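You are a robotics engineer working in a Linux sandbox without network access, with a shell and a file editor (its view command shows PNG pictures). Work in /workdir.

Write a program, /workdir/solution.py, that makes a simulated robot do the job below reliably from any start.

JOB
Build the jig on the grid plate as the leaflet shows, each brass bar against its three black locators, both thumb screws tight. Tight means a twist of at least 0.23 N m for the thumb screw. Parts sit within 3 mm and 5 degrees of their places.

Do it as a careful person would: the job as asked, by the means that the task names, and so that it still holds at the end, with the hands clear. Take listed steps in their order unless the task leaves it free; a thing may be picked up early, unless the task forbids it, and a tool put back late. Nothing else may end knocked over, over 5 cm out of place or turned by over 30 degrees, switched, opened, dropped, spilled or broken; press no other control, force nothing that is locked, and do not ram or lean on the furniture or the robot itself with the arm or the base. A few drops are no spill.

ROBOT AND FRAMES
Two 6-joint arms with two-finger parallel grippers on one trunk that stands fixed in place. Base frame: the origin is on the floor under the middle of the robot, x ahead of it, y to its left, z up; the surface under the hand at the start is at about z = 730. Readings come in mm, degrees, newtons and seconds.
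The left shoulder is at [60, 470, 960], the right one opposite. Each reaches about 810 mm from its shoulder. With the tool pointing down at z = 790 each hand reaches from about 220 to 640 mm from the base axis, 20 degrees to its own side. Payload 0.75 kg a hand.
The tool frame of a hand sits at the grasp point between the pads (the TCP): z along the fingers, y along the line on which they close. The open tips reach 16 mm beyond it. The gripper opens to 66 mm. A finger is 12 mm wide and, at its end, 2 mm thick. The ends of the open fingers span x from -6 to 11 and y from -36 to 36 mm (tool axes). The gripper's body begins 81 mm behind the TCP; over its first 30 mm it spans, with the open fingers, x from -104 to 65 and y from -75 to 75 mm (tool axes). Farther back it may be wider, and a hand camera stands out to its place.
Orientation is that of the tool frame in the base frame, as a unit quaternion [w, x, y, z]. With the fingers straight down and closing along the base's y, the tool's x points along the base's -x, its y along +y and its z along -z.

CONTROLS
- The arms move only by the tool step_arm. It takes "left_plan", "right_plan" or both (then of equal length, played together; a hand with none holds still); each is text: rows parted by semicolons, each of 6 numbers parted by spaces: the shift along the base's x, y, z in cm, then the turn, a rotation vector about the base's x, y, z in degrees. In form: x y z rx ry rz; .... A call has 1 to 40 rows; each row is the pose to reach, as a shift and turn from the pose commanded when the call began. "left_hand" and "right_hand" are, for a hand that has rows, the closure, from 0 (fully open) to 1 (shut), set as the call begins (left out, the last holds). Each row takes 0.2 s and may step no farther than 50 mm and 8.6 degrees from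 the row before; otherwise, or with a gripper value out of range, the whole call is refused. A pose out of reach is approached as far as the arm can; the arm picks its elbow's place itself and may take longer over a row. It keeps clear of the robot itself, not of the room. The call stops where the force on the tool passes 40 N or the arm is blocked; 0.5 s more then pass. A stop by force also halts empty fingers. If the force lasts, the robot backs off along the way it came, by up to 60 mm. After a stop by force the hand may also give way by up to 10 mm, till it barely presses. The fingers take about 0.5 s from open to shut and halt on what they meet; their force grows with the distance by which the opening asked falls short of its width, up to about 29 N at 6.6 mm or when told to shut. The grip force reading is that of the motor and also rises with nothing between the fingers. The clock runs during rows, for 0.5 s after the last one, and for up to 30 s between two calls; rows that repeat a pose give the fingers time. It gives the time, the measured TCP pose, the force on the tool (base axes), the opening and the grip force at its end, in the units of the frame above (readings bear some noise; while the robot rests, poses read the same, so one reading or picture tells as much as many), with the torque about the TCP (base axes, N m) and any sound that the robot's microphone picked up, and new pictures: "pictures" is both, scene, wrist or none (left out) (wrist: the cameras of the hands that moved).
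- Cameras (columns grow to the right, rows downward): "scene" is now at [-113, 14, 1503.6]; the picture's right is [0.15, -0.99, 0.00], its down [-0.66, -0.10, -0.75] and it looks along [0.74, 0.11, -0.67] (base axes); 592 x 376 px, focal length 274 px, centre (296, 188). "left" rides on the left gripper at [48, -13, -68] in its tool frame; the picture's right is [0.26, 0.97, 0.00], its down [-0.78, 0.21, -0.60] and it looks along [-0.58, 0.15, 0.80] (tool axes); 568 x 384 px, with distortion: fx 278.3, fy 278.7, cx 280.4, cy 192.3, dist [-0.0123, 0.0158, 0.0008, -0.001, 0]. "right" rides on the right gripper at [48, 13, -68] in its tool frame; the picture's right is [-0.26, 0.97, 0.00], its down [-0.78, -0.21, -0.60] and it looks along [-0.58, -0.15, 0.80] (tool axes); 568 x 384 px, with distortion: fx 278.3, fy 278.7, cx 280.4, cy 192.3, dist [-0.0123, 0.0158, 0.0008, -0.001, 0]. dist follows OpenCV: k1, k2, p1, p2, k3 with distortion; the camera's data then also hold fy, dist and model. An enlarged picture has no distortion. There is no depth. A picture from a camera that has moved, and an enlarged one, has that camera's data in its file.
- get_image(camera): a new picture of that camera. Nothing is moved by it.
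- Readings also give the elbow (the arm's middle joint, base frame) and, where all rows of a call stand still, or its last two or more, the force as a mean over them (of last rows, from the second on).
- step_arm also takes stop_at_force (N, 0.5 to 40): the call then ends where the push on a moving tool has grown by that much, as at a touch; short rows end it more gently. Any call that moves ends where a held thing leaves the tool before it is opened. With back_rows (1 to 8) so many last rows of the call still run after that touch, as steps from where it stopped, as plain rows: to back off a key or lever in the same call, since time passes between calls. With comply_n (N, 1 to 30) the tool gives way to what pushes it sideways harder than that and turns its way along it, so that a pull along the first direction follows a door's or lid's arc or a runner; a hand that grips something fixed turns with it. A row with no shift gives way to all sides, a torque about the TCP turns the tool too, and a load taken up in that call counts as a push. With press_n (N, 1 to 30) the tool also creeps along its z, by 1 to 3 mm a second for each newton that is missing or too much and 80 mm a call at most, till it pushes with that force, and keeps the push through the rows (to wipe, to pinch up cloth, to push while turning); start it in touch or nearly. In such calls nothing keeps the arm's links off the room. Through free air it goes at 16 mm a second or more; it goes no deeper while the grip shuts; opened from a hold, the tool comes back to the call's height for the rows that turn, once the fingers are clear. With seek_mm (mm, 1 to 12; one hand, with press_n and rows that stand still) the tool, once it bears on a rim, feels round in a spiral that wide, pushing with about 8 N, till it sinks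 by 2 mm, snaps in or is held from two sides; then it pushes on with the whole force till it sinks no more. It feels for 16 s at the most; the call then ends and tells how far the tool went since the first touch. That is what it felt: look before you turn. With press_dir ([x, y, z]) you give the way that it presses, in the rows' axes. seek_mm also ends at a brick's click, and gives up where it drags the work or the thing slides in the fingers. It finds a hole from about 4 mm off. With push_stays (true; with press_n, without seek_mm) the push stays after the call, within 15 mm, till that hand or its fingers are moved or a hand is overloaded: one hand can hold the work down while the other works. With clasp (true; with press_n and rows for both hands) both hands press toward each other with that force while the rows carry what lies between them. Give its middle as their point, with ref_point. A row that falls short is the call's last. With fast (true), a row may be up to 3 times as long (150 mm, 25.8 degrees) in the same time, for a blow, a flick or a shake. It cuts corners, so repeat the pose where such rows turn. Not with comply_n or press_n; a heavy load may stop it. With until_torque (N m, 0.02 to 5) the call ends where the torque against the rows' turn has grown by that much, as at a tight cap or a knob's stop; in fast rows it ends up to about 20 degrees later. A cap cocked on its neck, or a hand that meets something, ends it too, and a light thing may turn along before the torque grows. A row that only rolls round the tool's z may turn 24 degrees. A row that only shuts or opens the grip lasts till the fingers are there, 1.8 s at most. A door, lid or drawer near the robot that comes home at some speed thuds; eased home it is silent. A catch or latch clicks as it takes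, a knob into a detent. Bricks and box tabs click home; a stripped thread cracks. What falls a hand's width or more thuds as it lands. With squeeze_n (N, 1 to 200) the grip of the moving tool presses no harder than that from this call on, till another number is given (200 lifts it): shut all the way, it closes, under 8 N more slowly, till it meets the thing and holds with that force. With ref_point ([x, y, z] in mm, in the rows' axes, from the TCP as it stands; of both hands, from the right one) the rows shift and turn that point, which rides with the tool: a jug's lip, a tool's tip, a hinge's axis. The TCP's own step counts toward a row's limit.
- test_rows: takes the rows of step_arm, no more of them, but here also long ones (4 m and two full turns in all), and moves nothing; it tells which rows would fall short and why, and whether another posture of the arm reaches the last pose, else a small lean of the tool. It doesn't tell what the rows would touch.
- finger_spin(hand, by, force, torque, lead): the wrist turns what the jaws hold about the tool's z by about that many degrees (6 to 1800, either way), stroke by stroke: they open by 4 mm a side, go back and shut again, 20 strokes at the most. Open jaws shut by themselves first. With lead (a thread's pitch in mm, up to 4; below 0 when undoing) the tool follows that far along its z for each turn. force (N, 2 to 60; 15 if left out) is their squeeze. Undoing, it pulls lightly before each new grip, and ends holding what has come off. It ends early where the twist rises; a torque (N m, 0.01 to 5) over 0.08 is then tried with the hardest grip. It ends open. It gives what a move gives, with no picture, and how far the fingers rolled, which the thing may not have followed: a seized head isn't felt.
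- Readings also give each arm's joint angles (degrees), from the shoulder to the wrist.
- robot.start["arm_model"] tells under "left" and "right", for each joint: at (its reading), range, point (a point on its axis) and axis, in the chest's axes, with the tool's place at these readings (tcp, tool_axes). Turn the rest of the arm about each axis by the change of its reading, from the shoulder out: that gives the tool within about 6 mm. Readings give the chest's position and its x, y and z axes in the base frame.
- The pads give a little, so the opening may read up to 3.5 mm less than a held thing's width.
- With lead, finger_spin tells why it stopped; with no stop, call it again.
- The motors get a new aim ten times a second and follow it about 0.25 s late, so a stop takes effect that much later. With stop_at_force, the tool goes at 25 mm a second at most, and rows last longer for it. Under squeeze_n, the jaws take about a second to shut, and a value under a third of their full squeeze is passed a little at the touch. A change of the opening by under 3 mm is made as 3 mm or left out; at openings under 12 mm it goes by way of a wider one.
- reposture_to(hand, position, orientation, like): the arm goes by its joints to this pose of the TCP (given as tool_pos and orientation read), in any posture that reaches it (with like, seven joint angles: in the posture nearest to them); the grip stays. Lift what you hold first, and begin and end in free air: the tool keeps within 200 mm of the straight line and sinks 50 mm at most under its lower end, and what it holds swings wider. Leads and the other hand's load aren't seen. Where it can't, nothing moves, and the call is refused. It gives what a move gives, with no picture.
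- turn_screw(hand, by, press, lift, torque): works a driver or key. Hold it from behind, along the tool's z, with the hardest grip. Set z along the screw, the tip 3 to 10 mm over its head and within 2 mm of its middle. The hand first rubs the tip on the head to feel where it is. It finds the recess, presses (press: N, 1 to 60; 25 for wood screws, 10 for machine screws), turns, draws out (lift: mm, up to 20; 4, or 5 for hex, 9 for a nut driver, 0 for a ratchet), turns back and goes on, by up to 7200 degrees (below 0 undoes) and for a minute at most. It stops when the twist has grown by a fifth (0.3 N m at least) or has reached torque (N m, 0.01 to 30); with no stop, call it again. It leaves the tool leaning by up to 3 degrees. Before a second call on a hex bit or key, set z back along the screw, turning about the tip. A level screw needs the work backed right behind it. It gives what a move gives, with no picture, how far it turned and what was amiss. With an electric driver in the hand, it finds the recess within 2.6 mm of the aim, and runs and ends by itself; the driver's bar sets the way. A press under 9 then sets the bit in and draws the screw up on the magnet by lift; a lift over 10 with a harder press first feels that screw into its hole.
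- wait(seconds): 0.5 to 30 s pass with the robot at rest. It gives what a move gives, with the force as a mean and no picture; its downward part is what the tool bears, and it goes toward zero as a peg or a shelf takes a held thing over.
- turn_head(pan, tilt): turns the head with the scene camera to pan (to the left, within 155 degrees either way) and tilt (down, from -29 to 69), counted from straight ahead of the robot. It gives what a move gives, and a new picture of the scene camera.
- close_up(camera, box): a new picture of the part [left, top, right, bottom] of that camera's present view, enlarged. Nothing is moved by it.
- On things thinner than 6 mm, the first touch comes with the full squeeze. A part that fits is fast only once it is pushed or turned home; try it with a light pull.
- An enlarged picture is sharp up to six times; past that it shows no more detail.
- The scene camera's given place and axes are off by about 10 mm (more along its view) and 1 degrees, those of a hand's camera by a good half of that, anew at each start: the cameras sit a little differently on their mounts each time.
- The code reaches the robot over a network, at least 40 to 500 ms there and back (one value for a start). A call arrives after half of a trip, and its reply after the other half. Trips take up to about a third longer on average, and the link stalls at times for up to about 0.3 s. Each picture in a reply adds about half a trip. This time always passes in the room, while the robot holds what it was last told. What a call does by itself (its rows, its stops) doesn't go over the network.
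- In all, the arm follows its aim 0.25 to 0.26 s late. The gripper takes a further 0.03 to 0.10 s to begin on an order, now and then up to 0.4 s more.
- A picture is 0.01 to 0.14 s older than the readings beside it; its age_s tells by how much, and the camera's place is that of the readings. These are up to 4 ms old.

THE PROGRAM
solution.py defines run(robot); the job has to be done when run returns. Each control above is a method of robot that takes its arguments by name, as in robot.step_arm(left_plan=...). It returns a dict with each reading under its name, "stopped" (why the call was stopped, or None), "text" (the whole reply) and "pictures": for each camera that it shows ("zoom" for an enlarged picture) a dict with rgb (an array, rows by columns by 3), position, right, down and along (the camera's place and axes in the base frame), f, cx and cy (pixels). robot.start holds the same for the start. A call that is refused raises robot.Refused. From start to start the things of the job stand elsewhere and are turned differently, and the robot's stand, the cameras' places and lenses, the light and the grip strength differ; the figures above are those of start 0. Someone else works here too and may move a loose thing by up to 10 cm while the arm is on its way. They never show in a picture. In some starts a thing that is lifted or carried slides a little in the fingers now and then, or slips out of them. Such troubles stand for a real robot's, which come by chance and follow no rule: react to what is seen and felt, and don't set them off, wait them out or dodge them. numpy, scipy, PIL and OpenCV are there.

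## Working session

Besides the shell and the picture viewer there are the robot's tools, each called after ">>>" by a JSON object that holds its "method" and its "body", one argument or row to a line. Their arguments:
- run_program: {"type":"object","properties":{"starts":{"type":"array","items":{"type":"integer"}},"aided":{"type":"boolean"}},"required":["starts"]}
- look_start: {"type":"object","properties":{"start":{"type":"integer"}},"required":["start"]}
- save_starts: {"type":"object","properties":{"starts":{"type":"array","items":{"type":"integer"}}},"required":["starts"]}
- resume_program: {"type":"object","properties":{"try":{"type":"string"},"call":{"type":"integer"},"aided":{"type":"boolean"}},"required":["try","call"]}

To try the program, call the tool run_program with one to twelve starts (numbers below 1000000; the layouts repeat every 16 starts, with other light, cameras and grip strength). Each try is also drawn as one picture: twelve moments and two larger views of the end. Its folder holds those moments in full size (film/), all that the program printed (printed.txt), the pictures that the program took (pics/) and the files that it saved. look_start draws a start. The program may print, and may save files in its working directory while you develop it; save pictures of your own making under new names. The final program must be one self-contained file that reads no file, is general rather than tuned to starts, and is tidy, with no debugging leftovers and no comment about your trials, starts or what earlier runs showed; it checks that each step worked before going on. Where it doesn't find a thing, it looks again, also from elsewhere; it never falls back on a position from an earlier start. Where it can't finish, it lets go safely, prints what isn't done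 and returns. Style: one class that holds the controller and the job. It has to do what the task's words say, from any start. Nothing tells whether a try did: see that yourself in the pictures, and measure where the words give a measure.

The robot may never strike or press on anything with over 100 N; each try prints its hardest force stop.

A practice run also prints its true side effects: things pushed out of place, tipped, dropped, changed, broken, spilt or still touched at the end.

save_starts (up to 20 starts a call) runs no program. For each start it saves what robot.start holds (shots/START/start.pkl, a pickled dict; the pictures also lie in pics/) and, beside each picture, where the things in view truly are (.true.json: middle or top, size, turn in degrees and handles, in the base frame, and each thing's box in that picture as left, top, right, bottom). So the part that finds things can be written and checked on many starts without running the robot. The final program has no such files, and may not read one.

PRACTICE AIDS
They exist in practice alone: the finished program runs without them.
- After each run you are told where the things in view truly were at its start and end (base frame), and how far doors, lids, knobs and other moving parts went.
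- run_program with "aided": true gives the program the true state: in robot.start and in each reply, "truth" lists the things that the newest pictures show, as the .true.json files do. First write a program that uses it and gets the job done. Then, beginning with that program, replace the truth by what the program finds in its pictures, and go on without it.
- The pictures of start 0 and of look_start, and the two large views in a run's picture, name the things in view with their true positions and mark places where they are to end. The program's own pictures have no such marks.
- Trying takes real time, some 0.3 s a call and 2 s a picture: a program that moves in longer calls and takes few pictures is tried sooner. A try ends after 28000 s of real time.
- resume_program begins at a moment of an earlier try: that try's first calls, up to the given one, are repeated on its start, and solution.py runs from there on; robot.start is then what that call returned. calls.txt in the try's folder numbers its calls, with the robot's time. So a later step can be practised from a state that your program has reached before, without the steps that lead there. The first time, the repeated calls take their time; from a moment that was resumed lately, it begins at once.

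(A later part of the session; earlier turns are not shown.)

>>> {"method": "run_program", "body": {
  "starts": [3],
  "aided": true
}}

```text
start 3: the program ran to its end; ended at 47 s after 27 calls; force stops 0; side effects: none; picture: runs/009_start3/film.png
truly, at the start (base frame, mm): rest pad middle [360.0, 44.0, 742.0], turned -10.0 degrees; rest pad middle [395.0, 197.0, 742.0], turned 92.0 degrees; locator middle [521.0, 170.0, 763.0], turned -90.0 degrees; locator middle [403.0, 253.0, 749.0], turned 9.0 degrees; locator middle [488.0, 311.0, 761.0], turned 167.0 degrees; heel post middle [400.0, 144.0, 750.0], turned -30.0 degrees; brass bar middle [624.0, 190.0, 750.0], turned -90.0 degrees; strap clamp middle [633.0, 300.0, 748.0], turned -129.0 degrees; rest pad middle [428.0, -359.0, 754.0], turned -71.0 degrees; rest pad middle [408.0, -82.0, 742.0], turned 80.0 degrees; locator middle [375.0, -223.0, 744.0], turned -99.0 degrees; locator middle [521.0, -270.0, 763.0], turned -90.0 degrees; locator middle [521.0, -330.0, 763.0], turned -90.0 degrees; heel post middle [388.0, -385.0, 750.0], turned 30.0 degrees; brass bar middle [624.0, -230.0, 750.0], turned -90.0 degrees; strap clamp middle [677.0, -304.0, 748.0], turned 66.0 degrees
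truly, at the end (base frame, mm): rest pad middle [360.0, 44.0, 742.0], turned -10.0 degrees; rest pad middle [395.0, 197.0, 742.0], turned 92.0 degrees; locator middle [521.0, 170.0, 763.0], turned -90.0 degrees; locator middle [403.0, 253.0, 749.0], turned 9.0 degrees; locator middle [488.0, 311.0, 761.0], turned 167.0 degrees; heel post middle [400.0, 144.0, 750.0], turned -30.0 degrees; brass bar middle [624.0, 190.0, 750.0], turned -90.0 degrees; strap clamp middle [633.0, 300.0, 748.0], turned -129.0 degrees; rest pad middle [428.0, -359.0, 754.0], turned -71.0 degrees; rest pad middle [408.0, -82.0, 742.0], turned 80.0 degrees; locator middle [375.0, -223.0, 744.0], turned -99.0 degrees; locator middle [521.0, -270.0, 763.0], turned -90.0 degrees; locator middle [521.0, -330.0, 763.0], turned -90.0 degrees; heel post middle [388.0, -385.0, 750.0], turned 30.0 degrees; brass bar middle [624.0, -230.0, 750.0], turned -90.0 degrees; strap clamp middle [677.0, -304.0, 748.0], turned 66.0 degrees
left 14 rows real 3.63 3.4 None [246.8, 557.0, 1054.4] [-25.9, -28.5, 0.0, 118.1, 1.0, 91.3, -25.6]
right 7 rows real 2.41 7.1 None [230.8, -121.6, 995.6] [64.1, 7.1, 0.0, 93.5, -0.5, 80.2, 63.9]
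pic real 1.21
right 8 rows real 2.49 9.7 None [227.7, -120.3, 998.4] [63.7, 6.8, 0.0, 93.3, 1.4, 80.5, 18.8]
pic real 1.13
right 8 rows real 2.76 12.3 None [229.9, -119.3, 1003.8] [63.4, 6.8, 0.0, 92.3, 1.4, 81.2, -26.7]
pic real 1.14
right 8 rows real 2.43 14.9 None [232.0, -118.1, 1003.8] [63.2, 6.8, 0.0, 92.3, 1.5, 80.7, -72.5]
pic real 1.61
right 16 rows real 4.02 19.1 None [231.5, -124.0, 999.0] [64.2, 7.1, 0.0, 92.8, -1.0, 81.7, 19.2]
right 16 rows real 3.96 23.0 None [229.6, -119.9, 1000.0] [65.0, 7.5, 0.0, 92.1, -1.6, 81.8, 110.7]
pic real 1.54
right 8 rows real 2.49 25.6 None [229.5, -115.5, 999.9] [65.0, 7.5, 0.0, 92.1, -1.1, 80.7, 154.5]
pic real 1.05
right 15 rows real 3.90 29.9 None [326.6, -121.6, 960.1] [52.0, 18.7, 0.0, 83.9, 1.3, 79.4, 52.2]
left 18 rows real 5.02 34.2 None [329.2, 125.5, 1013.4] [34.0, -0.7, 0.0, 116.6, 64.3, 48.7, -93.9]
right 1 rows real 0.97 35.1 None [333.1, -118.5, 958.8] [52.0, 18.7, 0.0, 84.0, 0.5, 77.3, 52.1]
pic real 2.00
right 1 rows real 1.38 36.8 None [332.4, -121.4, 955.7] [52.1, 18.7, 0.0, 84.7, -0.2, 77.2, 52.2]
pic real 1.28
right 16 rows real 4.05 41.1 None [324.7, -121.5, 962.5] [51.9, 18.2, 0.0, 84.2, 1.9, 79.2, -38.6]
pic real 1.69
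right 1 rows real 1.54 42.8 None [334.1, -119.5, 962.9] [51.9, 18.2, 0.0, 84.1, 0.1, 77.3, -38.2]
pic real 1.16
right 16 rows real 4.05 47.0 None [328.3, -121.3, 960.1] [51.9, 18.5, 0.0, 84.2, 1.1, 78.5, -127.9]
pic real 1.59
```

```bash
cd /workdir; ls -l --time-style=full-iso runs/007_start*/out.pkl runs/007_start*/film.png | awk '{print $7,$9}'; python3 -c "
import cv2,numpy as np,pickle
o=pickle.load(open('runs/009_start3/out.pkl','rb'))
a=[list(x['pictures'].values())[0]['rgb'][...,::-1] for x in o]
g=lambda i:(255*(i/255.)**0.55).astype(np.uint8)
cv2.imwrite('pics/a.png',g(np.vstack([np.hstack(a[0:3]),np.hstack(a[3:6])])))
cv2.imwrite('pics/b.png',g(np.vstack([np.hstack(a[6:9]),np.hstack([a[9],a[10],a[10]*0])])))
"
```

```text
00:00:00.000000000 runs/007_start0/film.png
04:39:19.260426440 runs/007_start0/out.pkl
00:00:00.000000000 runs/007_start1/film.png
04:38:33.493465788 runs/007_start1/out.pkl
00:00:00.000000000 runs/007_start2/film.png
04:38:31.308500288 runs/007_start2/out.pkl
00:00:00.000000000 runs/007_start3/film.png
04:38:34.988924448 runs/007_start3/out.pkl
00:00:00.000000000 runs/007_start4/film.png
04:39:20.151583947 runs/007_start4/out.pkl
00:00:00.000000000 runs/007_start5/film.png
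04:39:16.097463218 runs/007_start5/out.pkl
00:00:00.000000000 runs/007_start6/film.png
04:39:15.972599906 runs/007_start6/out.pkl
00:00:00.000000000 runs/007_start7/film.png
04:38:36.612369212 runs/007_start7/out.pkl
```

View /workdir/pics/a.png

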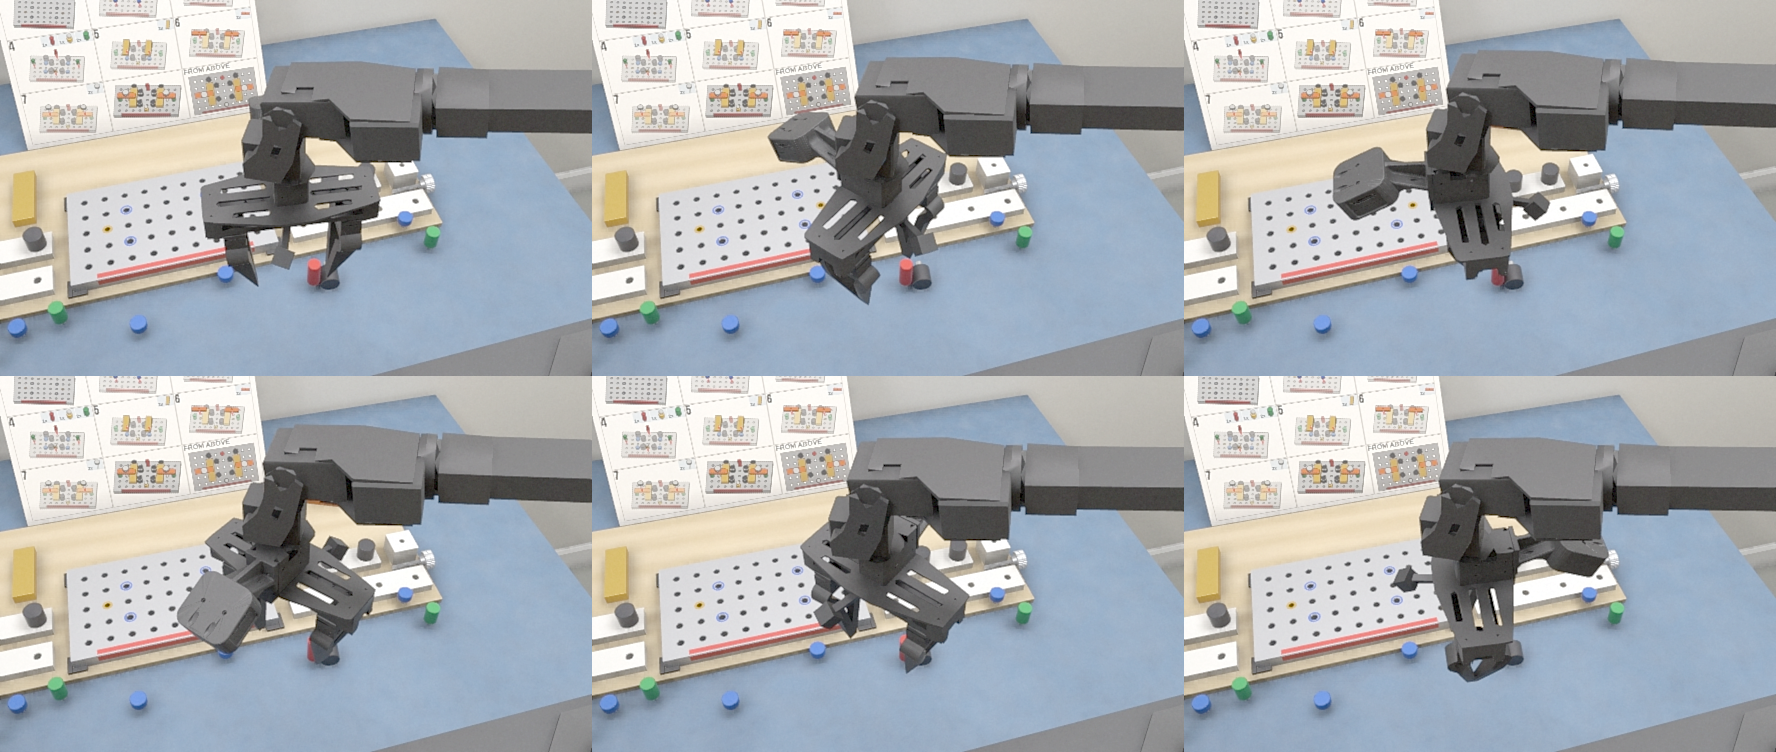

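View /workdir/pics/b.png

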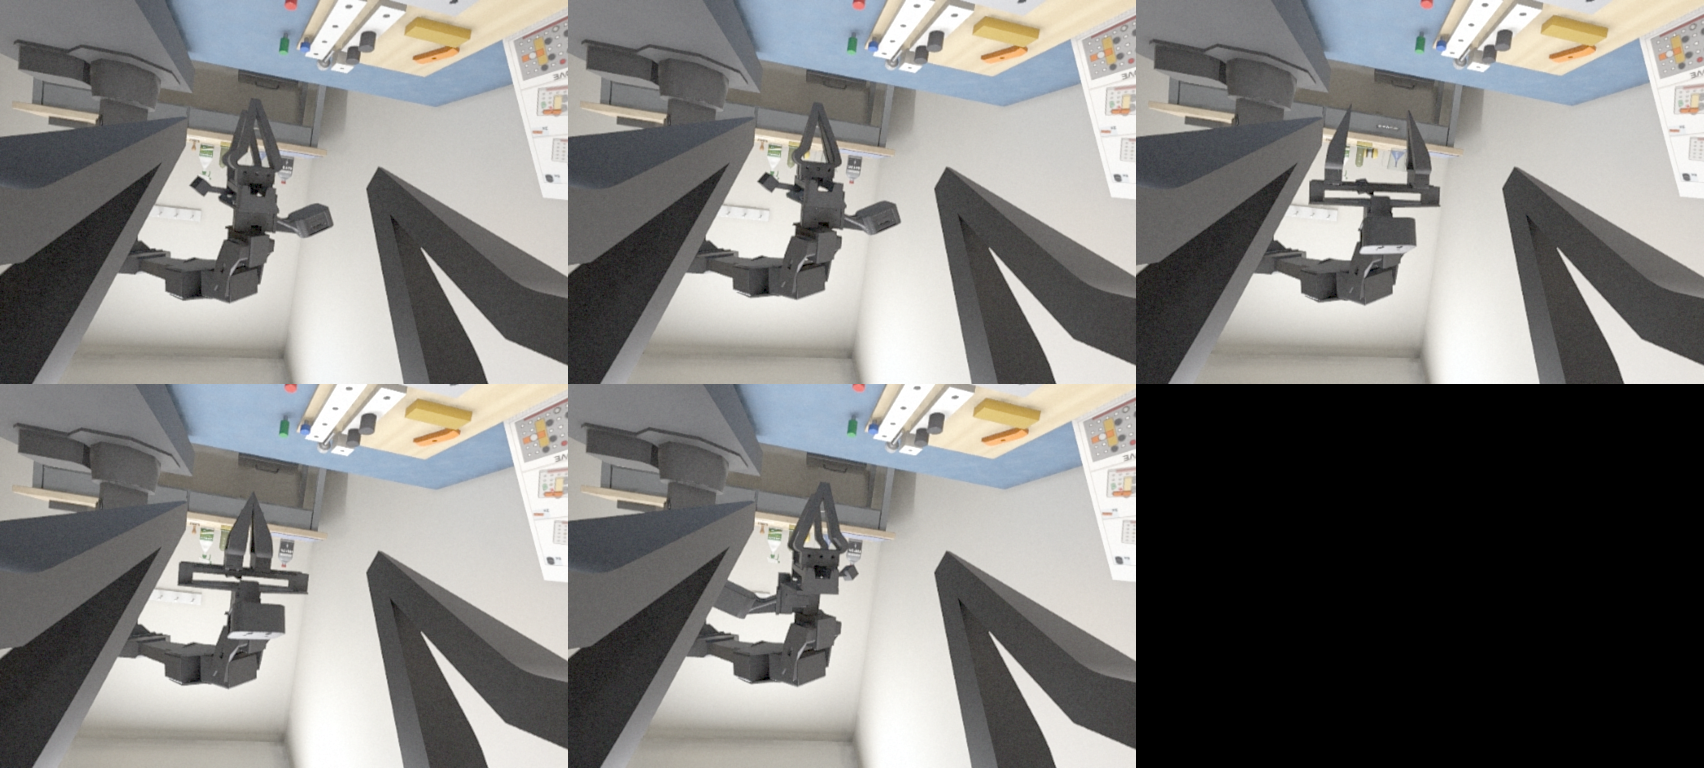

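```bash
cd /workdir
cat > dev/kin.py <<'EOF'
import numpy as np
from scipy.spatial.transform import Rotation as Rot
def Rx(a): c,s=np.cos(a),np.sin(a); return np.array([[1,0,0],[0,c,-s],[0,s,c]])
def Ry(a): c,s=np.cos(a),np.sin(a); return np.array([[c,0,s],[0,1,0],[-s,0,c]])
def Rz(a): c,s=np.cos(a),np.sin(a); return np.array([[c,-s,0],[s,c,0],[0,0,1]])
SG={'left':-1,'right':1}
TOOL=np.array([[0,0,1.],[0,1,0],[-1,0,0]])
def fk(hand,q,full=False):
    s=SG[hand]; p=np.array([60,-470*s,960.])
    P=[];A=[]
    R=Rz(s*q[0]); P.append(p);A.append(np.array([0,0,s*1.]))
    P.append(p);A.append(R[:,1]); R=R@Ry(q[1]); p=p+R@[59.55,0,300]
    P.append(p);A.append(R[:,1]); R=R@Ry(q[2]-np.pi/2); p=p+R@[300,0,0]
    P.append(p);A.append(s*R[:,0]); R=R@Rx(s*q[3])
    P.append(p);A.append(R[:,1]); R=R@Ry(q[4])
    P.append(p);A.append(s*R[:,0]); R=R@Rx(s*q[5]); p=p+R@[199.7,0,0]
    T=np.eye(4);T[:3,:3]=R@TOOL;T[:3,3]=p
    return (T,np.array(P),np.array(A)) if full else T
def jac(hand,q):
    T,P,A=fk(hand,q,True)
    return np.vstack([np.cross(A,T[:3,3]-P).T,A.T])
def qread(r,hand): return np.radians(np.array(r[hand+'_joint angles'])[[0,1,3,4,5,6]])
def Tread(r,hand):
    q=r[hand+'_orientation'];T=np.eye(4);T[:3,:3]=Rot.from_quat([q[1],q[2],q[3],q[0]]).as_matrix();T[:3,3]=r[hand+'_tool_pos'];return T
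def err(A,B): return np.r_[A[:3,3]-B[:3,3],Rot.from_matrix(A[:3,:3]@B[:3,:3].T).as_rotvec()]
def ik(hand,T,q):
    for _ in range(30):
        e=err(T,fk(hand,q)); 
        if np.abs(e).max()<1e-6: break
        d=np.linalg.solve(jac(hand,q),e); q=q+d*min(1,0.3/np.abs(d).max())
    return q
def pose(p,az,tilt,roll=0):
    T=np.eye(4);T[:3,:3]=Rz(np.radians(az))@Ry(-np.radians(tilt))@np.diag([-1,1,-1.])@Rz(np.radians(roll));T[:3,3]=p;return T
EOF
python3 - <<'EOF'
import sys; sys.path.insert(0,'/workdir/dev')
from kin import *
import pickle
np.set_printoptions(precision=2,suppress=True)
for s in range(8):
    r=pickle.load(open(f'/workdir/shots/{s}/start.pkl','rb'))
    for h in ('left','right'):
        q=np.radians(np.array(r['arm_model'][h]['at'])[[0,1,3,4,5,6]])
        e=err(Tread(r,h),fk(h,q)); e[3:]*=57.3
        p=r['pictures'][h]; T=Tread(r,h)
        print(s,h,e,T[:3,:3].T@(p['position']-T[:3,3]),(T[:3,:3].T@p['along']*100),p['f'],p['fy'],p['cx'],p['cy'],p['rgb'].shape[:2], r['pictures']['scene']['f'])
EOF
cat > solution.py <<'EOF'
import sys; sys.path.insert(0,'/workdir/dev')
from kin import *
import pickle, time
def run(robot):
    s=robot.start
    cmd={h:Tread(s,h) for h in SG}
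    log=[]
    def go(T,**kw):
        n=1;d={}
        for h in T:
            d[h]=err(T[h],cmd[h]); n=max(n,int(max(np.linalg.norm(d[h][:3])/40,np.degrees(np.linalg.norm(d[h][3:]))/7.5))+1)
        for h in T:
            kw[h+'_plan']=';'.join('%.4f %.4f %.4f %.4f %.4f %.4f'%(tuple(d[h][:3]*(i+1)/n/10)+tuple(np.degrees(d[h][3:])*(i+1)/n)) for i in range(n))
            cmd[h]=T[h]
        r=robot.step_arm(**kw); r.pop('truth',None)
        log.append(('move',dict(cmd),r)); 
        if r['stopped']: print(r['stopped'])
        return r
    tr=[t for t in s['truth'] if t['name']=='locator' and t['centre'][2]==763 and t['yaw']==-90]
    px=tr[0]['centre'][0]-1; 
    py=[y for y in (-20,30,-70) if all(min(abs(abs(t['centre'][1]-y)-k) for k in (190,250,310))<1 for t in tr)][0]
    print(px,py)
    park={h:pose([300,-SG[h]*380,1000],0,0) for h in SG}
    go(park)
    rng=np.random.default_rng(int(abs(s['left_tool_pos'][0]*10)))
    for h in SG:
        k=0
        while k<20:
            p=np.array([rng.uniform(330,px+20),py-SG[h]*rng.uniform(0,300),rng.uniform(835,960)])
            az=np.degrees(np.arctan2(py-p[1],px-p[0]))+rng.uniform(-25,25)
            T=pose(p,az,rng.uniform(-10,42),rng.uniform(-15,15))
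            w=T[:3,3]-199.7*T[:3,2]
            if np.linalg.norm(w-[60,-470*SG[h],960])>592 or abs(az)>100 or az*SG[h]<-30: continue
            cam=T[:3,:3]@[48,0,-68]+p; al=T[:3,:3]@[-.58,-.15*SG[h],.8]; v=np.array([px,py,762])-cam
            # plate should lie in the upper middle of the picture
            al=al*.95+.3*(T[:3,:3]@[.78,0,.6]); al/=np.linalg.norm(al)
            if v@al/np.linalg.norm(v)<.96: continue
            go({h:T}); r=robot.get_image(camera=h); r.pop('truth',None); log.append(('pic',dict(cmd),r,h)); k+=1
        go({h:park[h]})
    # small steps
    T0={h:pose([px-30,py-SG[h]*150,880],SG[h]*35,30) for h in SG}
    go(T0)
    for ax in range(3):
        for v in (1,2,4,6,9,7,5,3,0,-3,-6,0):
            T={h:T0[h].copy() for h in SG}
            for h in SG: T[h][ax,3]+=v
            go(T)
    for i in range(3):
        r=robot.wait(seconds=1); r.pop('truth',None); log.append(('wait',dict(cmd),r))
    pickle.dump((px,py,log),open('out.pkl','wb'))
EOF
```

```text
0 left [ 0.02  0.13 -0.12 -0.02 -0.06  0.04] [ 48.06 -11.94 -67.28] [-57.62  15.29  80.27] 278.3 278.7 280.4 192.3 (384, 568) 273.7
0 right [ 0.05 -0.16 -0.14  0.02  0.02 -0.02] [ 48.18  13.07 -68.2 ] [-57.72 -15.35  80.21] 278.3 278.7 280.4 192.3 (384, 568) 273.7
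1 left [-0.07  0.24  0.04  0.01 -0.02  0.07] [ 46.69 -12.15 -67.25] [-57.68  15.19  80.26] 278.3 278.7 280.4 192.3 (384, 568) 265.8
1 right [ 0.1   0.13 -0.12  0.02 -0.04 -0.08] [ 47.51  13.05 -68.28] [-57.7  -15.33  80.22] 278.3 278.7 280.4 192.3 (384, 568) 265.8
2 left [ 0.14 -0.14 -0.12  0.07 -0.03 -0.  ] [ 48.4  -12.81 -67.14] [-57.55  15.21  80.36] 278.3 278.7 280.4 192.3 (384, 568) 293.7
2 right [ 0.06 -0.24  0.06 -0.07  0.   -0.02] [ 47.78  12.02 -67.79] [-57.59 -15.21  80.33] 278.3 278.7 280.4 192.3 (384, 568) 293.7
3 left [ 0.25 -0.08 -0.32  0.06 -0.04 -0.02] [ 46.7  -11.66 -67.57] [-57.65  15.29  80.27] 278.3 278.7 280.4 192.3 (384, 568) 306.6
3 right [ 0.1   0.22 -0.05  0.07 -0.02 -0.06] [ 47.78  13.   -68.08] [-57.72 -15.33  80.21] 278.3 278.7 280.4 192.3 (384, 568) 306.6
4 left [ 0.21 -0.3  -0.09  0.05 -0.07 -0.06] [ 47.18 -11.5  -67.44] [-57.56  15.31  80.33] 278.3 278.7 280.4 192.3 (384, 568) 257.8
4 right [-0.11 -0.23  0.14  0.02  0.01 -0.03] [ 47.51  13.33 -67.94] [-57.69 -15.3   80.24] 278.3 278.7 280.4 192.3 (384, 568) 257.8
5 left [ 0.2  -0.18  0.08 -0.    0.03  0.05] [ 47.29 -11.75 -67.03] [-57.72  15.17  80.23] 278.3 278.7 280.4 192.3 (384, 568) 264.0
5 right [-0.04 -0.19 -0.24 -0.05 -0.07 -0.08] [ 47.71  13.19 -68.46] [-57.51 -15.23  80.37] 278.3 278.7 280.4 192.3 (384, 568) 264.0
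6 left [ 0.12 -0.01 -0.1   0.04  0.01 -0.05] [ 46.28 -12.78 -64.55] [-57.62  15.41  80.27] 278.3 278.7 280.4 192.3 (384, 568) 227.1
6 right [-0.02 -0.14 -0.12  0.   -0.1  -0.02] [ 47.61  12.11 -68.38] [-57.51 -15.18  80.39] 278.3 278.7 280.4 192.3 (384, 568) 227.1
7 left [ 0.09  0.01 -0.09 -0.06 -0.04  0.05] [ 46.63 -12.15 -67.28] [-57.68  15.41  80.22] 278.3 278.7 280.4 192.3 (384, 568) 250.7
7 right [ 0.27  0.12  0.09  0.01 -0.07 -0.05] [ 47.43  13.1  -68.15] [-57.7  -15.19  80.25] 278.3 278.7 280.4 192.3 (384, 568) 250.7
```

>>> {"method": "run_program", "body": {
  "starts": [0,5,7],
  "aided": true
}}

```text
start 0: the program ran to its end; ended at 122 s after 123 calls; force stops 0; side effects: none; picture: runs/010_start0/film.png
truly, at the start (base frame, mm): rest pad middle [455.0, -23.0, 742.0], turned -11.0 degrees; rest pad middle [454.0, 86.0, 742.0], turned -10.0 degrees; locator middle [571.0, 170.0, 763.0], turned -90.0 degrees; locator middle [571.0, 230.0, 763.0], turned -90.0 degrees; locator middle [571.0, 290.0, 763.0], turned -90.0 degrees; heel post middle [464.0, 392.0, 750.0], turned -38.0 degrees; brass bar middle [674.0, 190.0, 750.0], turned -90.0 degrees; strap clamp middle [689.0, 250.0, 748.0], turned 22.0 degrees; rest pad middle [503.0, -426.0, 742.0], turned -165.0 degrees; rest pad middle [471.0, -193.0, 754.0], turned -78.0 degrees; locator middle [571.0, -210.0, 763.0], turned -90.0 degrees; locator middle [571.0, -270.0, 763.0], turned -90.0 degrees; locator middle [462.0, -346.0, 749.0], turned -46.0 degrees; heel post middle [440.0, -413.0, 750.0], turned -176.0 degrees; brass bar middle [674.0, -230.0, 750.0], turned -90.0 degrees; strap clamp middle [651.0, -354.0, 748.0], turned 140.0 degrees
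truly, at the end (base frame, mm): rest pad middle [455.0, -23.0, 742.0], turned -11.0 degrees; rest pad middle [454.0, 86.0, 742.0], turned -10.0 degrees; locator middle [571.0, 170.0, 763.0], turned -90.0 degrees; locator middle [571.0, 230.0, 763.0], turned -90.0 degrees; locator middle [571.0, 290.0, 763.0], turned -90.0 degrees; heel post middle [464.0, 392.0, 750.0], turned -38.0 degrees; brass bar middle [674.0, 190.0, 750.0], turned -90.0 degrees; strap clamp middle [689.0, 250.0, 748.0], turned 22.0 degrees; rest pad middle [503.0, -426.0, 742.0], turned -165.0 degrees; rest pad middle [471.0, -193.0, 754.0], turned -78.0 degrees; locator middle [571.0, -210.0, 763.0], turned -90.0 degrees; locator middle [571.0, -270.0, 763.0], turned -90.0 degrees; locator middle [462.0, -346.0, 749.0], turned -46.0 degrees; heel post middle [440.0, -413.0, 750.0], turned -176.0 degrees; brass bar middle [674.0, -230.0, 750.0], turned -90.0 degrees; strap clamp middle [651.0, -354.0, 748.0], turned 140.0 degrees
570.0 -20

start 5: the program ran to its end; ended at 118 s after 123 calls; force stops 0; side effects: none; picture: runs/010_start5/film.png
truly, at the start (base frame, mm): rest pad middle [459.0, 170.0, 756.0], turned -90.0 degrees; rest pad middle [384.0, 54.0, 742.0], turned 177.0 degrees; locator middle [521.0, 170.0, 763.0], turned -90.0 degrees; locator middle [489.0, 230.0, 763.0], turned 127.0 degrees; locator middle [521.0, 290.0, 763.0], turned -90.0 degrees; heel post middle [394.0, 284.0, 750.0], turned 91.0 degrees; brass bar middle [624.0, 190.0, 750.0], turned -90.0 degrees; strap clamp middle [656.0, 299.0, 748.0], turned -108.0 degrees; rest pad middle [388.0, -373.0, 742.0], turned -60.0 degrees; rest pad middle [479.0, -428.0, 742.0],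 turned -86.0 degrees; locator middle [521.0, -210.0, 763.0], turned -90.0 degrees; locator middle [403.0, -249.0, 749.0], turned -106.0 degrees; locator middle [521.0, -330.0, 763.0], turned -90.0 degrees; heel post middle [375.0, -184.0, 750.0], turned 169.0 degrees; brass bar middle [624.0, -230.0, 750.0], turned -90.0 degrees; strap clamp middle [681.0, -320.0, 748.0], turned 31.0 degrees
truly, at the end (base frame, mm): rest pad middle [459.0, 170.0, 756.0], turned -90.0 degrees; rest pad middle [384.0, 54.0, 742.0], turned 177.0 degrees; locator middle [521.0, 170.0, 763.0], turned -90.0 degrees; locator middle [489.0, 230.0, 763.0], turned 127.0 degrees; locator middle [521.0, 290.0, 763.0], turned -90.0 degrees; heel post middle [394.0, 284.0, 750.0], turned 91.0 degrees; brass bar middle [624.0, 190.0, 750.0], turned -90.0 degrees; strap clamp middle [656.0, 299.0, 748.0], turned -108.0 degrees; rest pad middle [388.0, -373.0, 742.0], turned -60.0 degrees; rest pad middle [479.0, -428.0, 742.0], turned -86.0 degrees; locator middle [521.0, -210.0, 763.0], turned -90.0 degrees; locator middle [403.0, -249.0, 749.0], turned -106.0 degrees; locator middle [521.0, -330.0, 763.0], turned -90.0 degrees; heel post middle [375.0, -184.0, 750.0], turned 169.0 degrees; brass bar middle [624.0, -230.0, 750.0], turned -90.0 degrees; strap clamp middle [681.0, -320.0, 748.0], turned 31.0 degrees
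520.0 -20

start 7: the program ran to its end; ended at 161 s after 123 calls; force stops 0; side effects: none; picture: runs/010_start7/film.png
truly, at the start (base frame, mm): rest pad middle [452.0, 344.0, 742.0], turned 66.0 degrees; rest pad middle [474.0, 441.0, 742.0], turned 144.0 degrees; locator middle [571.0, 220.0, 763.0], turned -90.0 degrees; locator middle [453.0, 274.0, 749.0], turned 32.0 degrees; locator middle [571.0, 340.0, 763.0], turned -90.0 degrees; heel post middle [418.0, 42.0, 750.0], turned -48.0 degrees; brass bar middle [674.0, 240.0, 750.0], turned -90.0 degrees; strap clamp middle [763.0, 309.0, 748.0], turned -17.0 degrees; rest pad middle [418.0, -359.0, 742.0], turned 21.0 degrees; rest pad middle [449.0, -16.0, 742.0], turned 91.0 degrees; locator middle [461.0, -179.0, 749.0], turned 120.0 degrees; locator middle [571.0, -220.0, 763.0], turned -90.0 degrees; locator middle [460.0, -338.0, 746.0], turned -91.0 degrees; heel post middle [530.0, -380.0, 750.0], turned 103.0 degrees; brass bar middle [674.0, -180.0, 750.0], turned -90.0 degrees; strap clamp middle [735.0, -275.0, 748.0], turned 114.0 degrees
truly, at the end (base frame, mm): rest pad middle [452.0, 344.0, 742.0], turned 66.0 degrees; rest pad middle [474.0, 441.0, 742.0], turned 144.0 degrees; locator middle [571.0, 220.0, 763.0], turned -90.0 degrees; locator middle [453.0, 274.0, 749.0], turned 32.0 degrees; locator middle [571.0, 340.0, 763.0], turned -90.0 degrees; heel post middle [418.0, 42.0, 750.0], turned -48.0 degrees; brass bar middle [674.0, 240.0, 750.0], turned -90.0 degrees; rest pad middle [418.0, -359.0, 742.0], turned 21.0 degrees; rest pad middle [449.0, -16.0, 742.0], turned 91.0 degrees; locator middle [461.0, -179.0, 749.0], turned 120.0 degrees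; locator middle [571.0, -220.0, 763.0], turned -90.0 degrees; locator middle [460.0, -338.0, 746.0], turned -91.0 degrees; heel post middle [530.0, -380.0, 750.0], turned 103.0 degrees; brass bar middle [674.0, -180.0, 750.0], turned -90.0 degrees; strap clamp middle [735.0, -275.0, 748.0], turned 114.0 degrees; datum ball middle [428.0, 425.0, 754.0], turned -115.0 degrees
570.0 30
```

```bash
cd /workdir; python3 - <<'EOF'
import pickle,cv2,numpy as np
ims=[]
for s in (0,5,7):
    px,py,log=pickle.load(open(f'runs/010_start{s}/out.pkl','rb'))
    P=[l for l in log if l[0]=='pic']
    ims.append(np.hstack([P[i][2]['pictures'][P[i][3]]['rgb'][...,::-1] for i in (1,8,25)]))
cv2.imwrite('pics/a.png',np.vstack(ims))
EOF
```

```text
(no output)
```

View /workdir/pics/a.png

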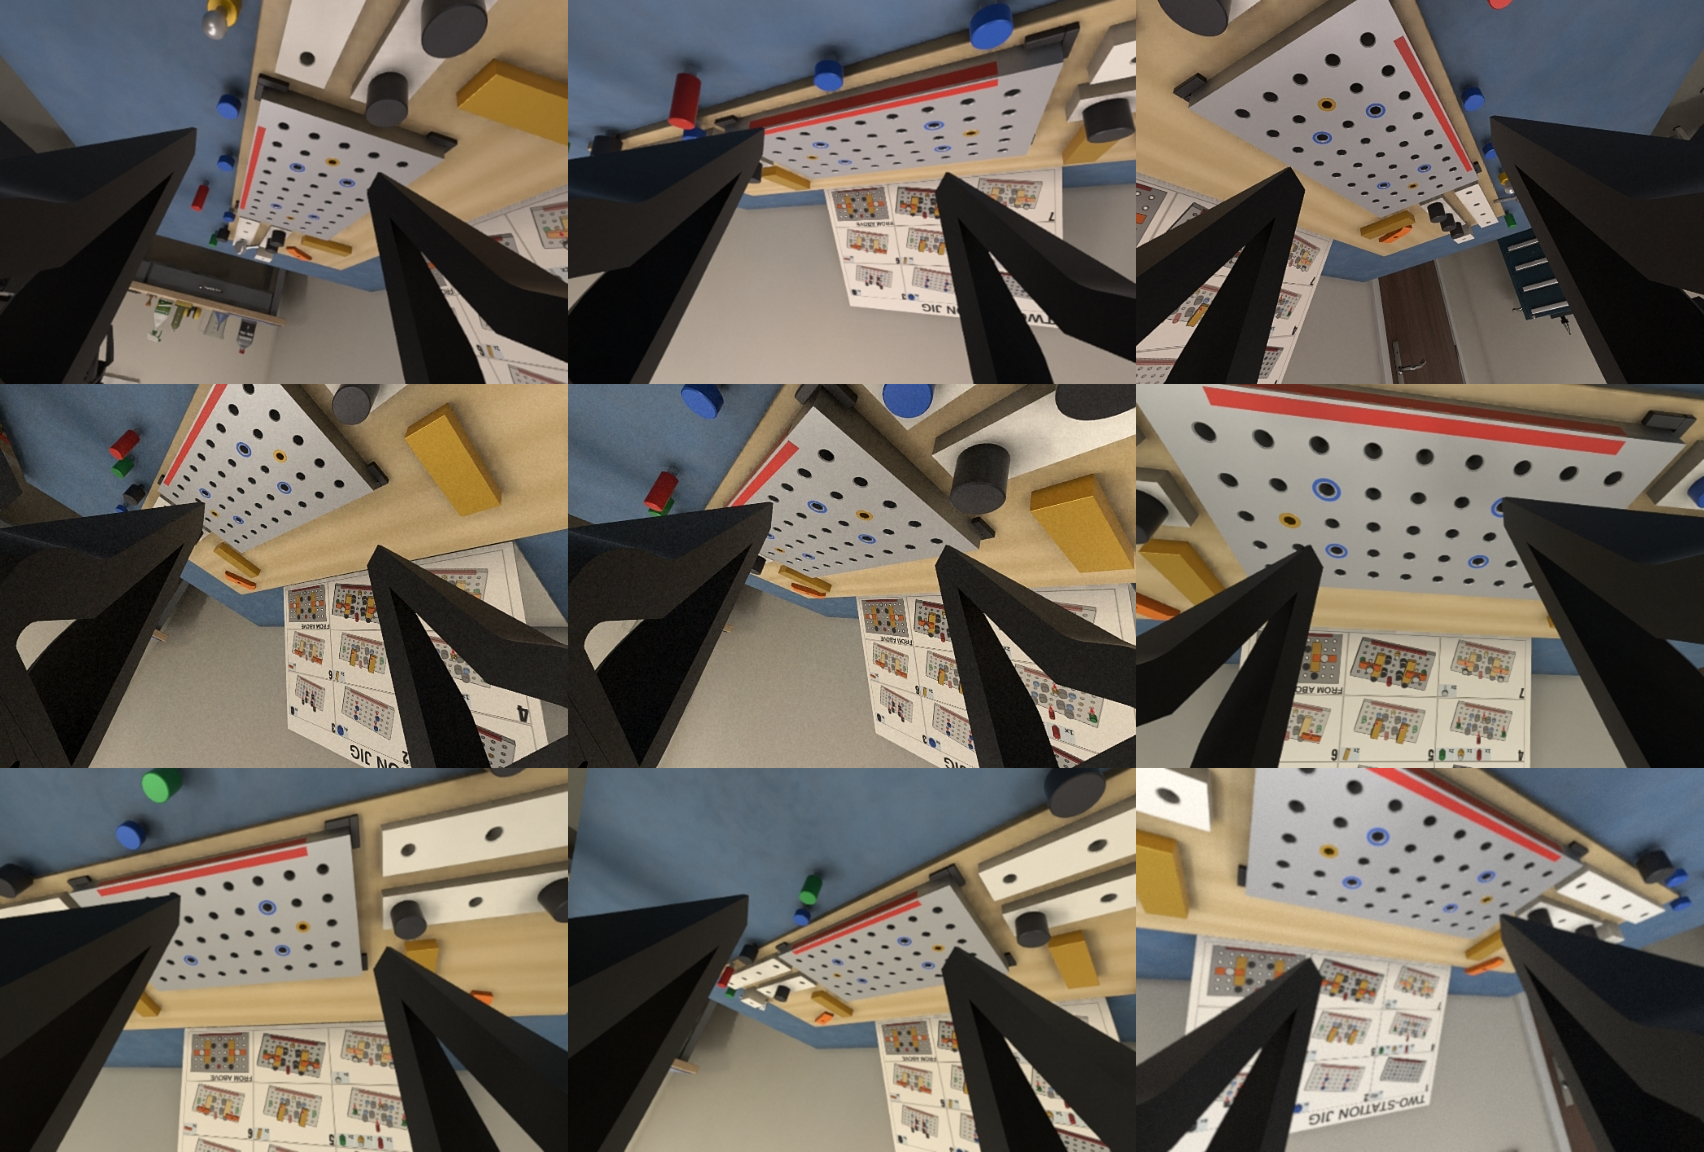

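```bash
cd /workdir; cat > dev/vis0.py <<'EOF'
from kin import *
import cv2
from scipy.optimize import least_squares
from scipy.spatial import cKDTree
def camT(p):
    T=np.eye(4); R=np.array([p['right'],p['down'],p['along']]).T; u,_,v=np.linalg.svd(R); T[:3,:3]=u@v; T[:3,3]=p['position']; return T
def Kd(p): return np.array([[p['f'],0,p['cx']],[0,p.get('fy',p['f']),p['cy']],[0,0,1]]),np.array(p.get('dist',np.zeros(5)),float)
def undist(p):
    K,d=Kd(p); K2=K.copy(); K2[1,1]=K[0,0]
    return cv2.undistort(p['rgb'],K,d,None,K2),K2
def proj(K,T,X):
    c=(X-T[:3,3])@T[:3,:3]; return c[...,:2]/c[...,2:]*K[0,0]+K[:2,2]
def blobs(img):
    g=cv2.GaussianBlur(img.astype(np.float32).mean(2),(0,0),0.6)
    bg=cv2.morphologyEx(g,cv2.MORPH_CLOSE,cv2.getStructuringElement(cv2.MORPH_ELLIPSE,(41,41)))
    r=g/(bg+1)
    n,lab,st,ce=cv2.connectedComponentsWithStats((r<0.58).astype(np.uint8))
    out=[]
    for i in range(1,n):
        x,y,w,h,a=st[i]
        if a<6 or a>1100 or x<2 or y<2 or x+w>img.shape[1]-2 or y+h>img.shape[0]-2: continue
        m=(lab[y-2:y+h+2,x-2:x+w+2]==i)
        if bg[y:y+h,x:x+w].mean()<60: continue
        md=cv2.dilate(m.astype(np.uint8),np.ones((3,3)))>0
        wgt=np.clip((0.8-r[y-2:y+h+2,x-2:x+w+2])/0.4,0,1)*md
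        M=cv2.moments(wgt.astype(np.float32)); 
        det=(M['mu20']*M['mu02']-M['mu11']**2)/M['m00']**2
        if det<=0 or M['m00']/(4*np.pi*np.sqrt(det))<0.7: continue
        out.append([x-2+M['m10']/M['m00'],y-2+M['m01']/M['m00'],M['m00']])
    return np.array(out)
def pert(T,x):
    U=T.copy(); U[:3,:3]=T[:3,:3]@Rot.from_rotvec(x[3:]).as_matrix(); U[:3,3]+=x[:3]; return U
def fitplate(p,H):
    img,K=undist(p); B=blobs(img); T0=camT(p)
    tree=cKDTree(B[:,:2]); hy=[]
    c=(H-T0[:3,3])@T0[:3,:3]; c/=np.linalg.norm(c,axis=1)[:,None]
    b=np.c_[(B[:,:2]-K[:2,2])/K[0,0],np.ones(len(B))]; b/=np.linalg.norm(b,axis=1)[:,None]
    for i in range(len(b)):
        for j in np.where(c@b[i]>np.cos(0.16))[0]:
            R=Rot.from_rotvec(np.cross(b[i],c[j]))
            for roll in (-.06,0,.06):
                T=T0.copy(); T[:3,:3]=T0[:3,:3]@(R*Rot.from_rotvec(b[i]*roll)).as_matrix()
                d,k=tree.query(proj(K,T,H)); hy.append((np.exp(-d**2/20).sum(),T))
    hy.sort(key=lambda t:-t[0]); best=None
    for sc,T in hy[:60]:
        for th in (6,5,4,3,2,1.5):
            d,k=tree.query(proj(K,T,H)); ok=d<th
            if ok.sum()<6: break
            Ti=np.linalg.inv(T); rv=cv2.Rodrigues(Ti[:3,:3])[0]; tv=Ti[:3,3:].copy()
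            rv,tv=cv2.solvePnPRefineLM(H[ok],B[k[ok],:2].copy(),K,None,rv,tv)
            Ti[:3,:3]=cv2.Rodrigues(rv)[0]; Ti[:3,3]=tv.ravel(); T=np.linalg.inv(Ti)
        d,k=tree.query(proj(K,T,H)); ok=d<1.2
        s=ok.sum()-np.linalg.norm(T[:3,3]-T0[:3,3])/15
        if best is None or s>best[0]: best=(s,T,H[ok],B[k[ok]],np.sqrt((d[ok]**2).mean()))
    return best[1:]+(K,)
EOF
cat > dev/fit1.py <<'EOF'
from vis0 import *
import pickle
np.set_printoptions(precision=1,suppress=True,linewidth=200)
for s in (0,5,7):
    px,py,log=pickle.load(open(f'/workdir/runs/010_start{s}/out.pkl','rb'))
    H=np.array([[px+30*r,py+30*c,762.] for r in range(-2,3) for c in range(-4,5)])
    out=[]
    for l in log:
        if l[0]!='pic': continue
        _,cmd,r,h=l; p=r['pictures'][h]
        T,Hs,Bs,rms,K=fitplate(p,H)
        e=err(T,camT(p)); e[3:]*=57.3
        q=ik(h,Tread(r,h),qread(r,h)); qc=ik(h,cmd[h],q)
        if s==0: print(h[0],len(Hs),'%.2f'%rms,e,np.degrees(q),np.degrees(qc-q))
        out.append(dict(h=h,q=q,qc=qc,T=T,H=Hs,B=Bs,K=K,cam=camT(p),F=np.r_[r[h+'_contact_force'],r[h+'_ft_torque']]))
    pickle.dump(out,open(f'/workdir/dev/cal{s}.pkl','wb'))
EOF
cd dev; time python3 fit1.py
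```

```text
Traceback (most recent call last):
  File "/workdir/dev/fit1.py", line 13, in <module>
    q=ik(h,Tread(r,h),qread(r,h)); qc=ik(h,cmd[h],q)
           ~~~~~^^^^^
  File "/workdir/dev/kin.py", line 24, in Tread
    q=r[hand+'_orientation'];T=np.eye(4);T[:3,:3]=Rot.from_quat([q[1],q[2],q[3],q[0]]).as_matrix();T[:3,3]=r[hand+'_tool_pos'];return T
      ~^^^^^^^^^^^^^^^^^^^^^
KeyError: 'left_orientation'

real	0m0.679s
user	0m0.664s
sys	0m0.139s
```

```bash
cd /workdir/dev; sed -i "s/        if l\[0\]!='pic': continue/        if l[0]!='pic': last=l[2]; continue/; s/_,cmd,r,h=l; p=r\['pictures'\]\[h\]/_,cmd,r,h=l; p=r['pictures'][h]; r=last/" fit1.py; time python3 fit1.py; python3 -c "
import pickle
px,py,log=pickle.load(open('/workdir/runs/010_start0/out.pkl','rb'))
l=[l for l in log if l[0]=='pic'][0][2]; print({k:v for k,v in l.items() if k!='pictures'})"
```

```text
l 42 0.17 [-5.4 -1.6  1.   1.6 -1.3 -1.1] [53.  37.7 59.6 -5.1 65.8 32.1] [ 0.6  0.7 -1.7 -1.3  0.4  0.7]
l 28 0.14 [-1.9  3.3  0.6  2.2 -0.4 -1.4] [ 17.2  32.8  79.8  33.8  66.6 -84.3] [-0.  -0.6  0.8  0.2 -2.3 -1.1]
l 43 0.18 [-3.4  2.1 -0.2  1.9 -0.7 -1.8] [ 34.7  36.5  77.1  26.1  45.6 -62.2] [ 0.7 -0.2  0.2 -1.6 -2.8  1.8]
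l 40 0.14 [-3.8 -0.3  0.9  1.5 -1.  -1.6] [43.3 21.7 83.8  0.4 54.7 -1.7] [ 0.5 -1.3  0.2 -1.4 -0.2  1.4]
l 27 0.22 [-4.5 -3.9  0.5  1.  -1.4 -1.7] [ 70.7  34.1  85.1 -46.4  50.9  75.9] [-0.   1.  -2.5 -0.1  1.6  0.2]
l 16 0.18 [-5.6 -0.8  0.5  1.5 -0.7 -2.3] [ 46.2  16.2 120.9  -1.1   5.5   4.2] [ -25.1    0.4    4.1   77.3   24.9 -106.9]
l 31 0.16 [-3.1  2.   0.1  2.  -1.  -1.4] [ 41.   44.1  64.7  16.7  44.8 -61.1] [-12.8   3.5  -6.4   9.1  20.2 -25.9]
l 40 0.15 [-2.9 -0.3 -1.2  1.6 -0.8 -1.8] [ 43.4   1.5 117.8   4.5  18.1 -25.2] [-24.    0.1   0.3  41.8  22.9 -66.2]
l 30 0.22 [-5.4 -1.5  1.   1.2 -1.2 -2.2] [ 61.5  27.1 101.4 -53.4  27.1  67.8] [ -20.    -7.4   15.8  110.1  -20.1 -132.4]
l 43 0.20 [-5.3 -2.1 -1.2  1.2 -1.7 -0.5] [ 72.4  67.4  16.1 -40.2  89.1  55.2] [ -9.1 -33.8  63.1   2.2 -40.9   1.7]
l 5 0.71 [ -8.   -7.9 -14.2  -2.6   4.4  -3.8] [ 75.4  35.7  90.8 -51.2  49.4  90. ] [-12.6 -14.3  26.7 -21.3 -29.    6.6]
l 31 0.12 [-3.7  1.3  1.2  1.9 -1.3 -0.7] [ 46.8  44.8  46.2  -3.4  66.8 -20.9] [-12.6  -3.1   6.2  16.4   4.5 -27.2]
l 30 0.17 [-3.8  1.7 -0.8  2.  -1.1 -1.5] [ 40.4  44.6  62.   23.5  45.5 -46.7] [-12.5   1.7  -3.2  12.8  17.4 -26.6]
l 25 0.14 [-4.5  0.8 -0.3  1.5 -1.1 -1.1] [ 48.6  47.4  46.8   1.3  59.3 -23.1] [-12.7  -3.5   7.   17.    5.7 -28.2]
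l 33 0.12 [-6.   1.3 -3.1  2.1 -0.9 -0.3] [51.5 61.3 15.9 -7.6 83.3 -5.3] [ -9.7 -13.2  22.1  10.9  -3.9  -5.8]
l 26 0.23 [-4.4 -0.6 -0.2  1.7 -0.8 -1.7] [ 56.   38.6  86.1 -23.2  20.9  17.9] [-11.6  -7.5   7.7  40.2   3.7 -43. ]
l 36 0.17 [-3.  -2.7 -0.   1.  -1.5 -1.9] [ 66.7  15.6 105.5 -42.4  36.2  51.5] [-14.4 -11.   10.2  30.   -7.1 -32.7]
l 42 0.16 [-4.8 -3.1  0.6  1.1 -1.6 -1.8] [ 72.9  25.2  87.4 -45.3  52.9  73.6] [-11.2 -14.2  18.   12.6 -16.8 -11.1]
l 22 0.21 [-2.1  2.6 -3.6  2.1 -0.8 -1.2] [  31.9   54.6   53.    50.8   54.3 -104. ] [ -6.8   1.8  -9.7 -10.   17.1   7.8]
l 38 0.18 [-4.2 -4.1  0.7  1.  -1.6 -1.8] [ 71.3  26.4  89.3 -42.9  52.9  77. ] [-11.1 -13.7  17.8  11.7 -17.2 -10.3]
r 37 0.14 [-6.2  4.4 -1.7  5.8  1.2 -3.8] [ 35.9  46.2  44.5   4.8  80.1 -23.5] [ 0.8 -0.5  0.5 -1.1 -1.   0.3]
r 34 0.11 [-3.3  5.8  2.3  5.7  1.8 -3.8] [ 40.8  46.9  53.7   2.7  60.7 -18.7] [ 0.4  0.4 -0.4 -1.6 -0.2  1.6]
r 38 0.14 [-3.4  6.7  0.2  5.   0.3 -5.5] [ 21.1  -5.5 124.3  25.   40.  -62.6] [ 0.5 -0.5  1.  -1.4 -1.8  0.9]
r 43 0.18 [-2.4  7.   1.6  5.9  2.  -4.1] [47.5 18.2 97.7 -7.9 32.1  3.6] [ 0.5  0.4 -0.4 -2.2 -0.3  2.4]
r 37 0.19 [ 4.5  6.1  2.1  5.7  1.2 -3.4] [ 48.5  43.6  60.8 -15.8  59.6  52.4] [-0.4  0.8 -2.   0.6  1.   0.1]
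r 45 0.18 [-6.9  2.9  0.   5.   1.  -5.2] [ 25.5  29.4  80.5  23.5  63.3 -67.7] [ 0.4 -1.3  0.7 -1.1 -1.8  0.1]
r 33 0.24 [-4.  -1.4  1.7  3.4  0.8 -6.2] [  15.9   29.    99.9   50.8   45.7 -107. ] [ 0.2  0.3  0.6  0.5 -1.8 -0.9]
r 40 0.14 [-6.3  3.7 -0.4  6.   0.9 -3.8] [ 27.1  39.5  54.   16.2  78.1 -45.3] [ 0.6  0.2 -0.7 -1.6 -0.8  1. ]
r 41 0.19 [-1.9  7.7  1.   5.4  3.3 -3.4] [ 63.   27.   96.7 -44.5  37.6  65.6] [ 0.2  1.  -0.6 -0.4  1.   1. ]
r 37 0.19 [ 3.6  5.5  2.6  5.4  1.9 -3.1] [ 57.3  39.5  75.3 -32.5  47.1  71.2] [-0.1  0.6 -1.6  0.8  0.8  0.3]
r 42 0.17 [-1.1  8.5  0.5  5.9  2.  -3.7] [ 52.4  24.8  89.2 -19.1  43.9  27.3] [ 0.2 -0.3 -1.  -0.6  1.1  0.6]
r 39 0.23 [ 2.3  8.   3.2  5.3  2.5 -4. ] [ 58.5  14.8 110.6 -40.8  33.7  82.1] [ 0.1 -0.7 -0.2  1.2  0.2 -0.6]
r 19 0.19 [-7.4 -2.5  1.1  4.   0.6 -5.7] [   6.    46.9   66.3   41.5   71.4 -112.6] [ 0.  -1.1  1.3 -0.1 -2.2 -1.5]
r 45 0.16 [-7.   1.1  0.7  4.9  0.6 -4.8] [ 16.3  36.6  70.4  28.4  73.2 -85.7] [ 0.3 -2.5  2.1 -1.  -2.   0.3]
r 44 0.19 [-0.3  7.2  3.   6.2  2.3 -4.1] [ 48.3  25.9  98.8 -26.9  21.4  35.8] [ 0.4  0.4 -0.9 -2.1  0.7  2.3]
r 34 0.12 [-6.4  4.4 -0.6  5.7  1.7 -3.7] [ 39.2  41.   51.4   8.3  73.4 -33.8] [ 0.1 -0.1 -0.5 -1.1 -0.1  0.3]
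r 42 0.18 [-2.5  6.   2.3  4.6  0.7 -5.7] [ 26.9  19.1 101.   27.6  48.4 -53.6] [ 0.1 -1.   0.9 -0.2 -1.5 -0.3]
r 32 0.24 [-1.6  6.9  2.5  6.2  2.4 -3.5] [ 49.5  30.7  81.6 -17.3  33.1  20.7] [ 0.1  0.5 -1.1 -1.6  0.7  1.5]
r 43 0.18 [ 3.2  7.   1.1  5.7  2.2 -2.8] [ 58.   30.4  82.3 -37.2  51.6  72.2] [ 0.  -0.8 -1.3  0.5  0.7  0.1]
r 45 0.14 [-6.1  6.  -1.9  5.7  1.1 -4.5] [ 36.5  20.1  84.6   5.7  62.4 -32.7] [ 0.4 -0.4 -0.  -1.1 -0.7  0.4]
{'stopped': None, 'text': 'taken', 'taken': ''}
real	0m22.255s
user	0m22.478s
sys	0m0.187s
```

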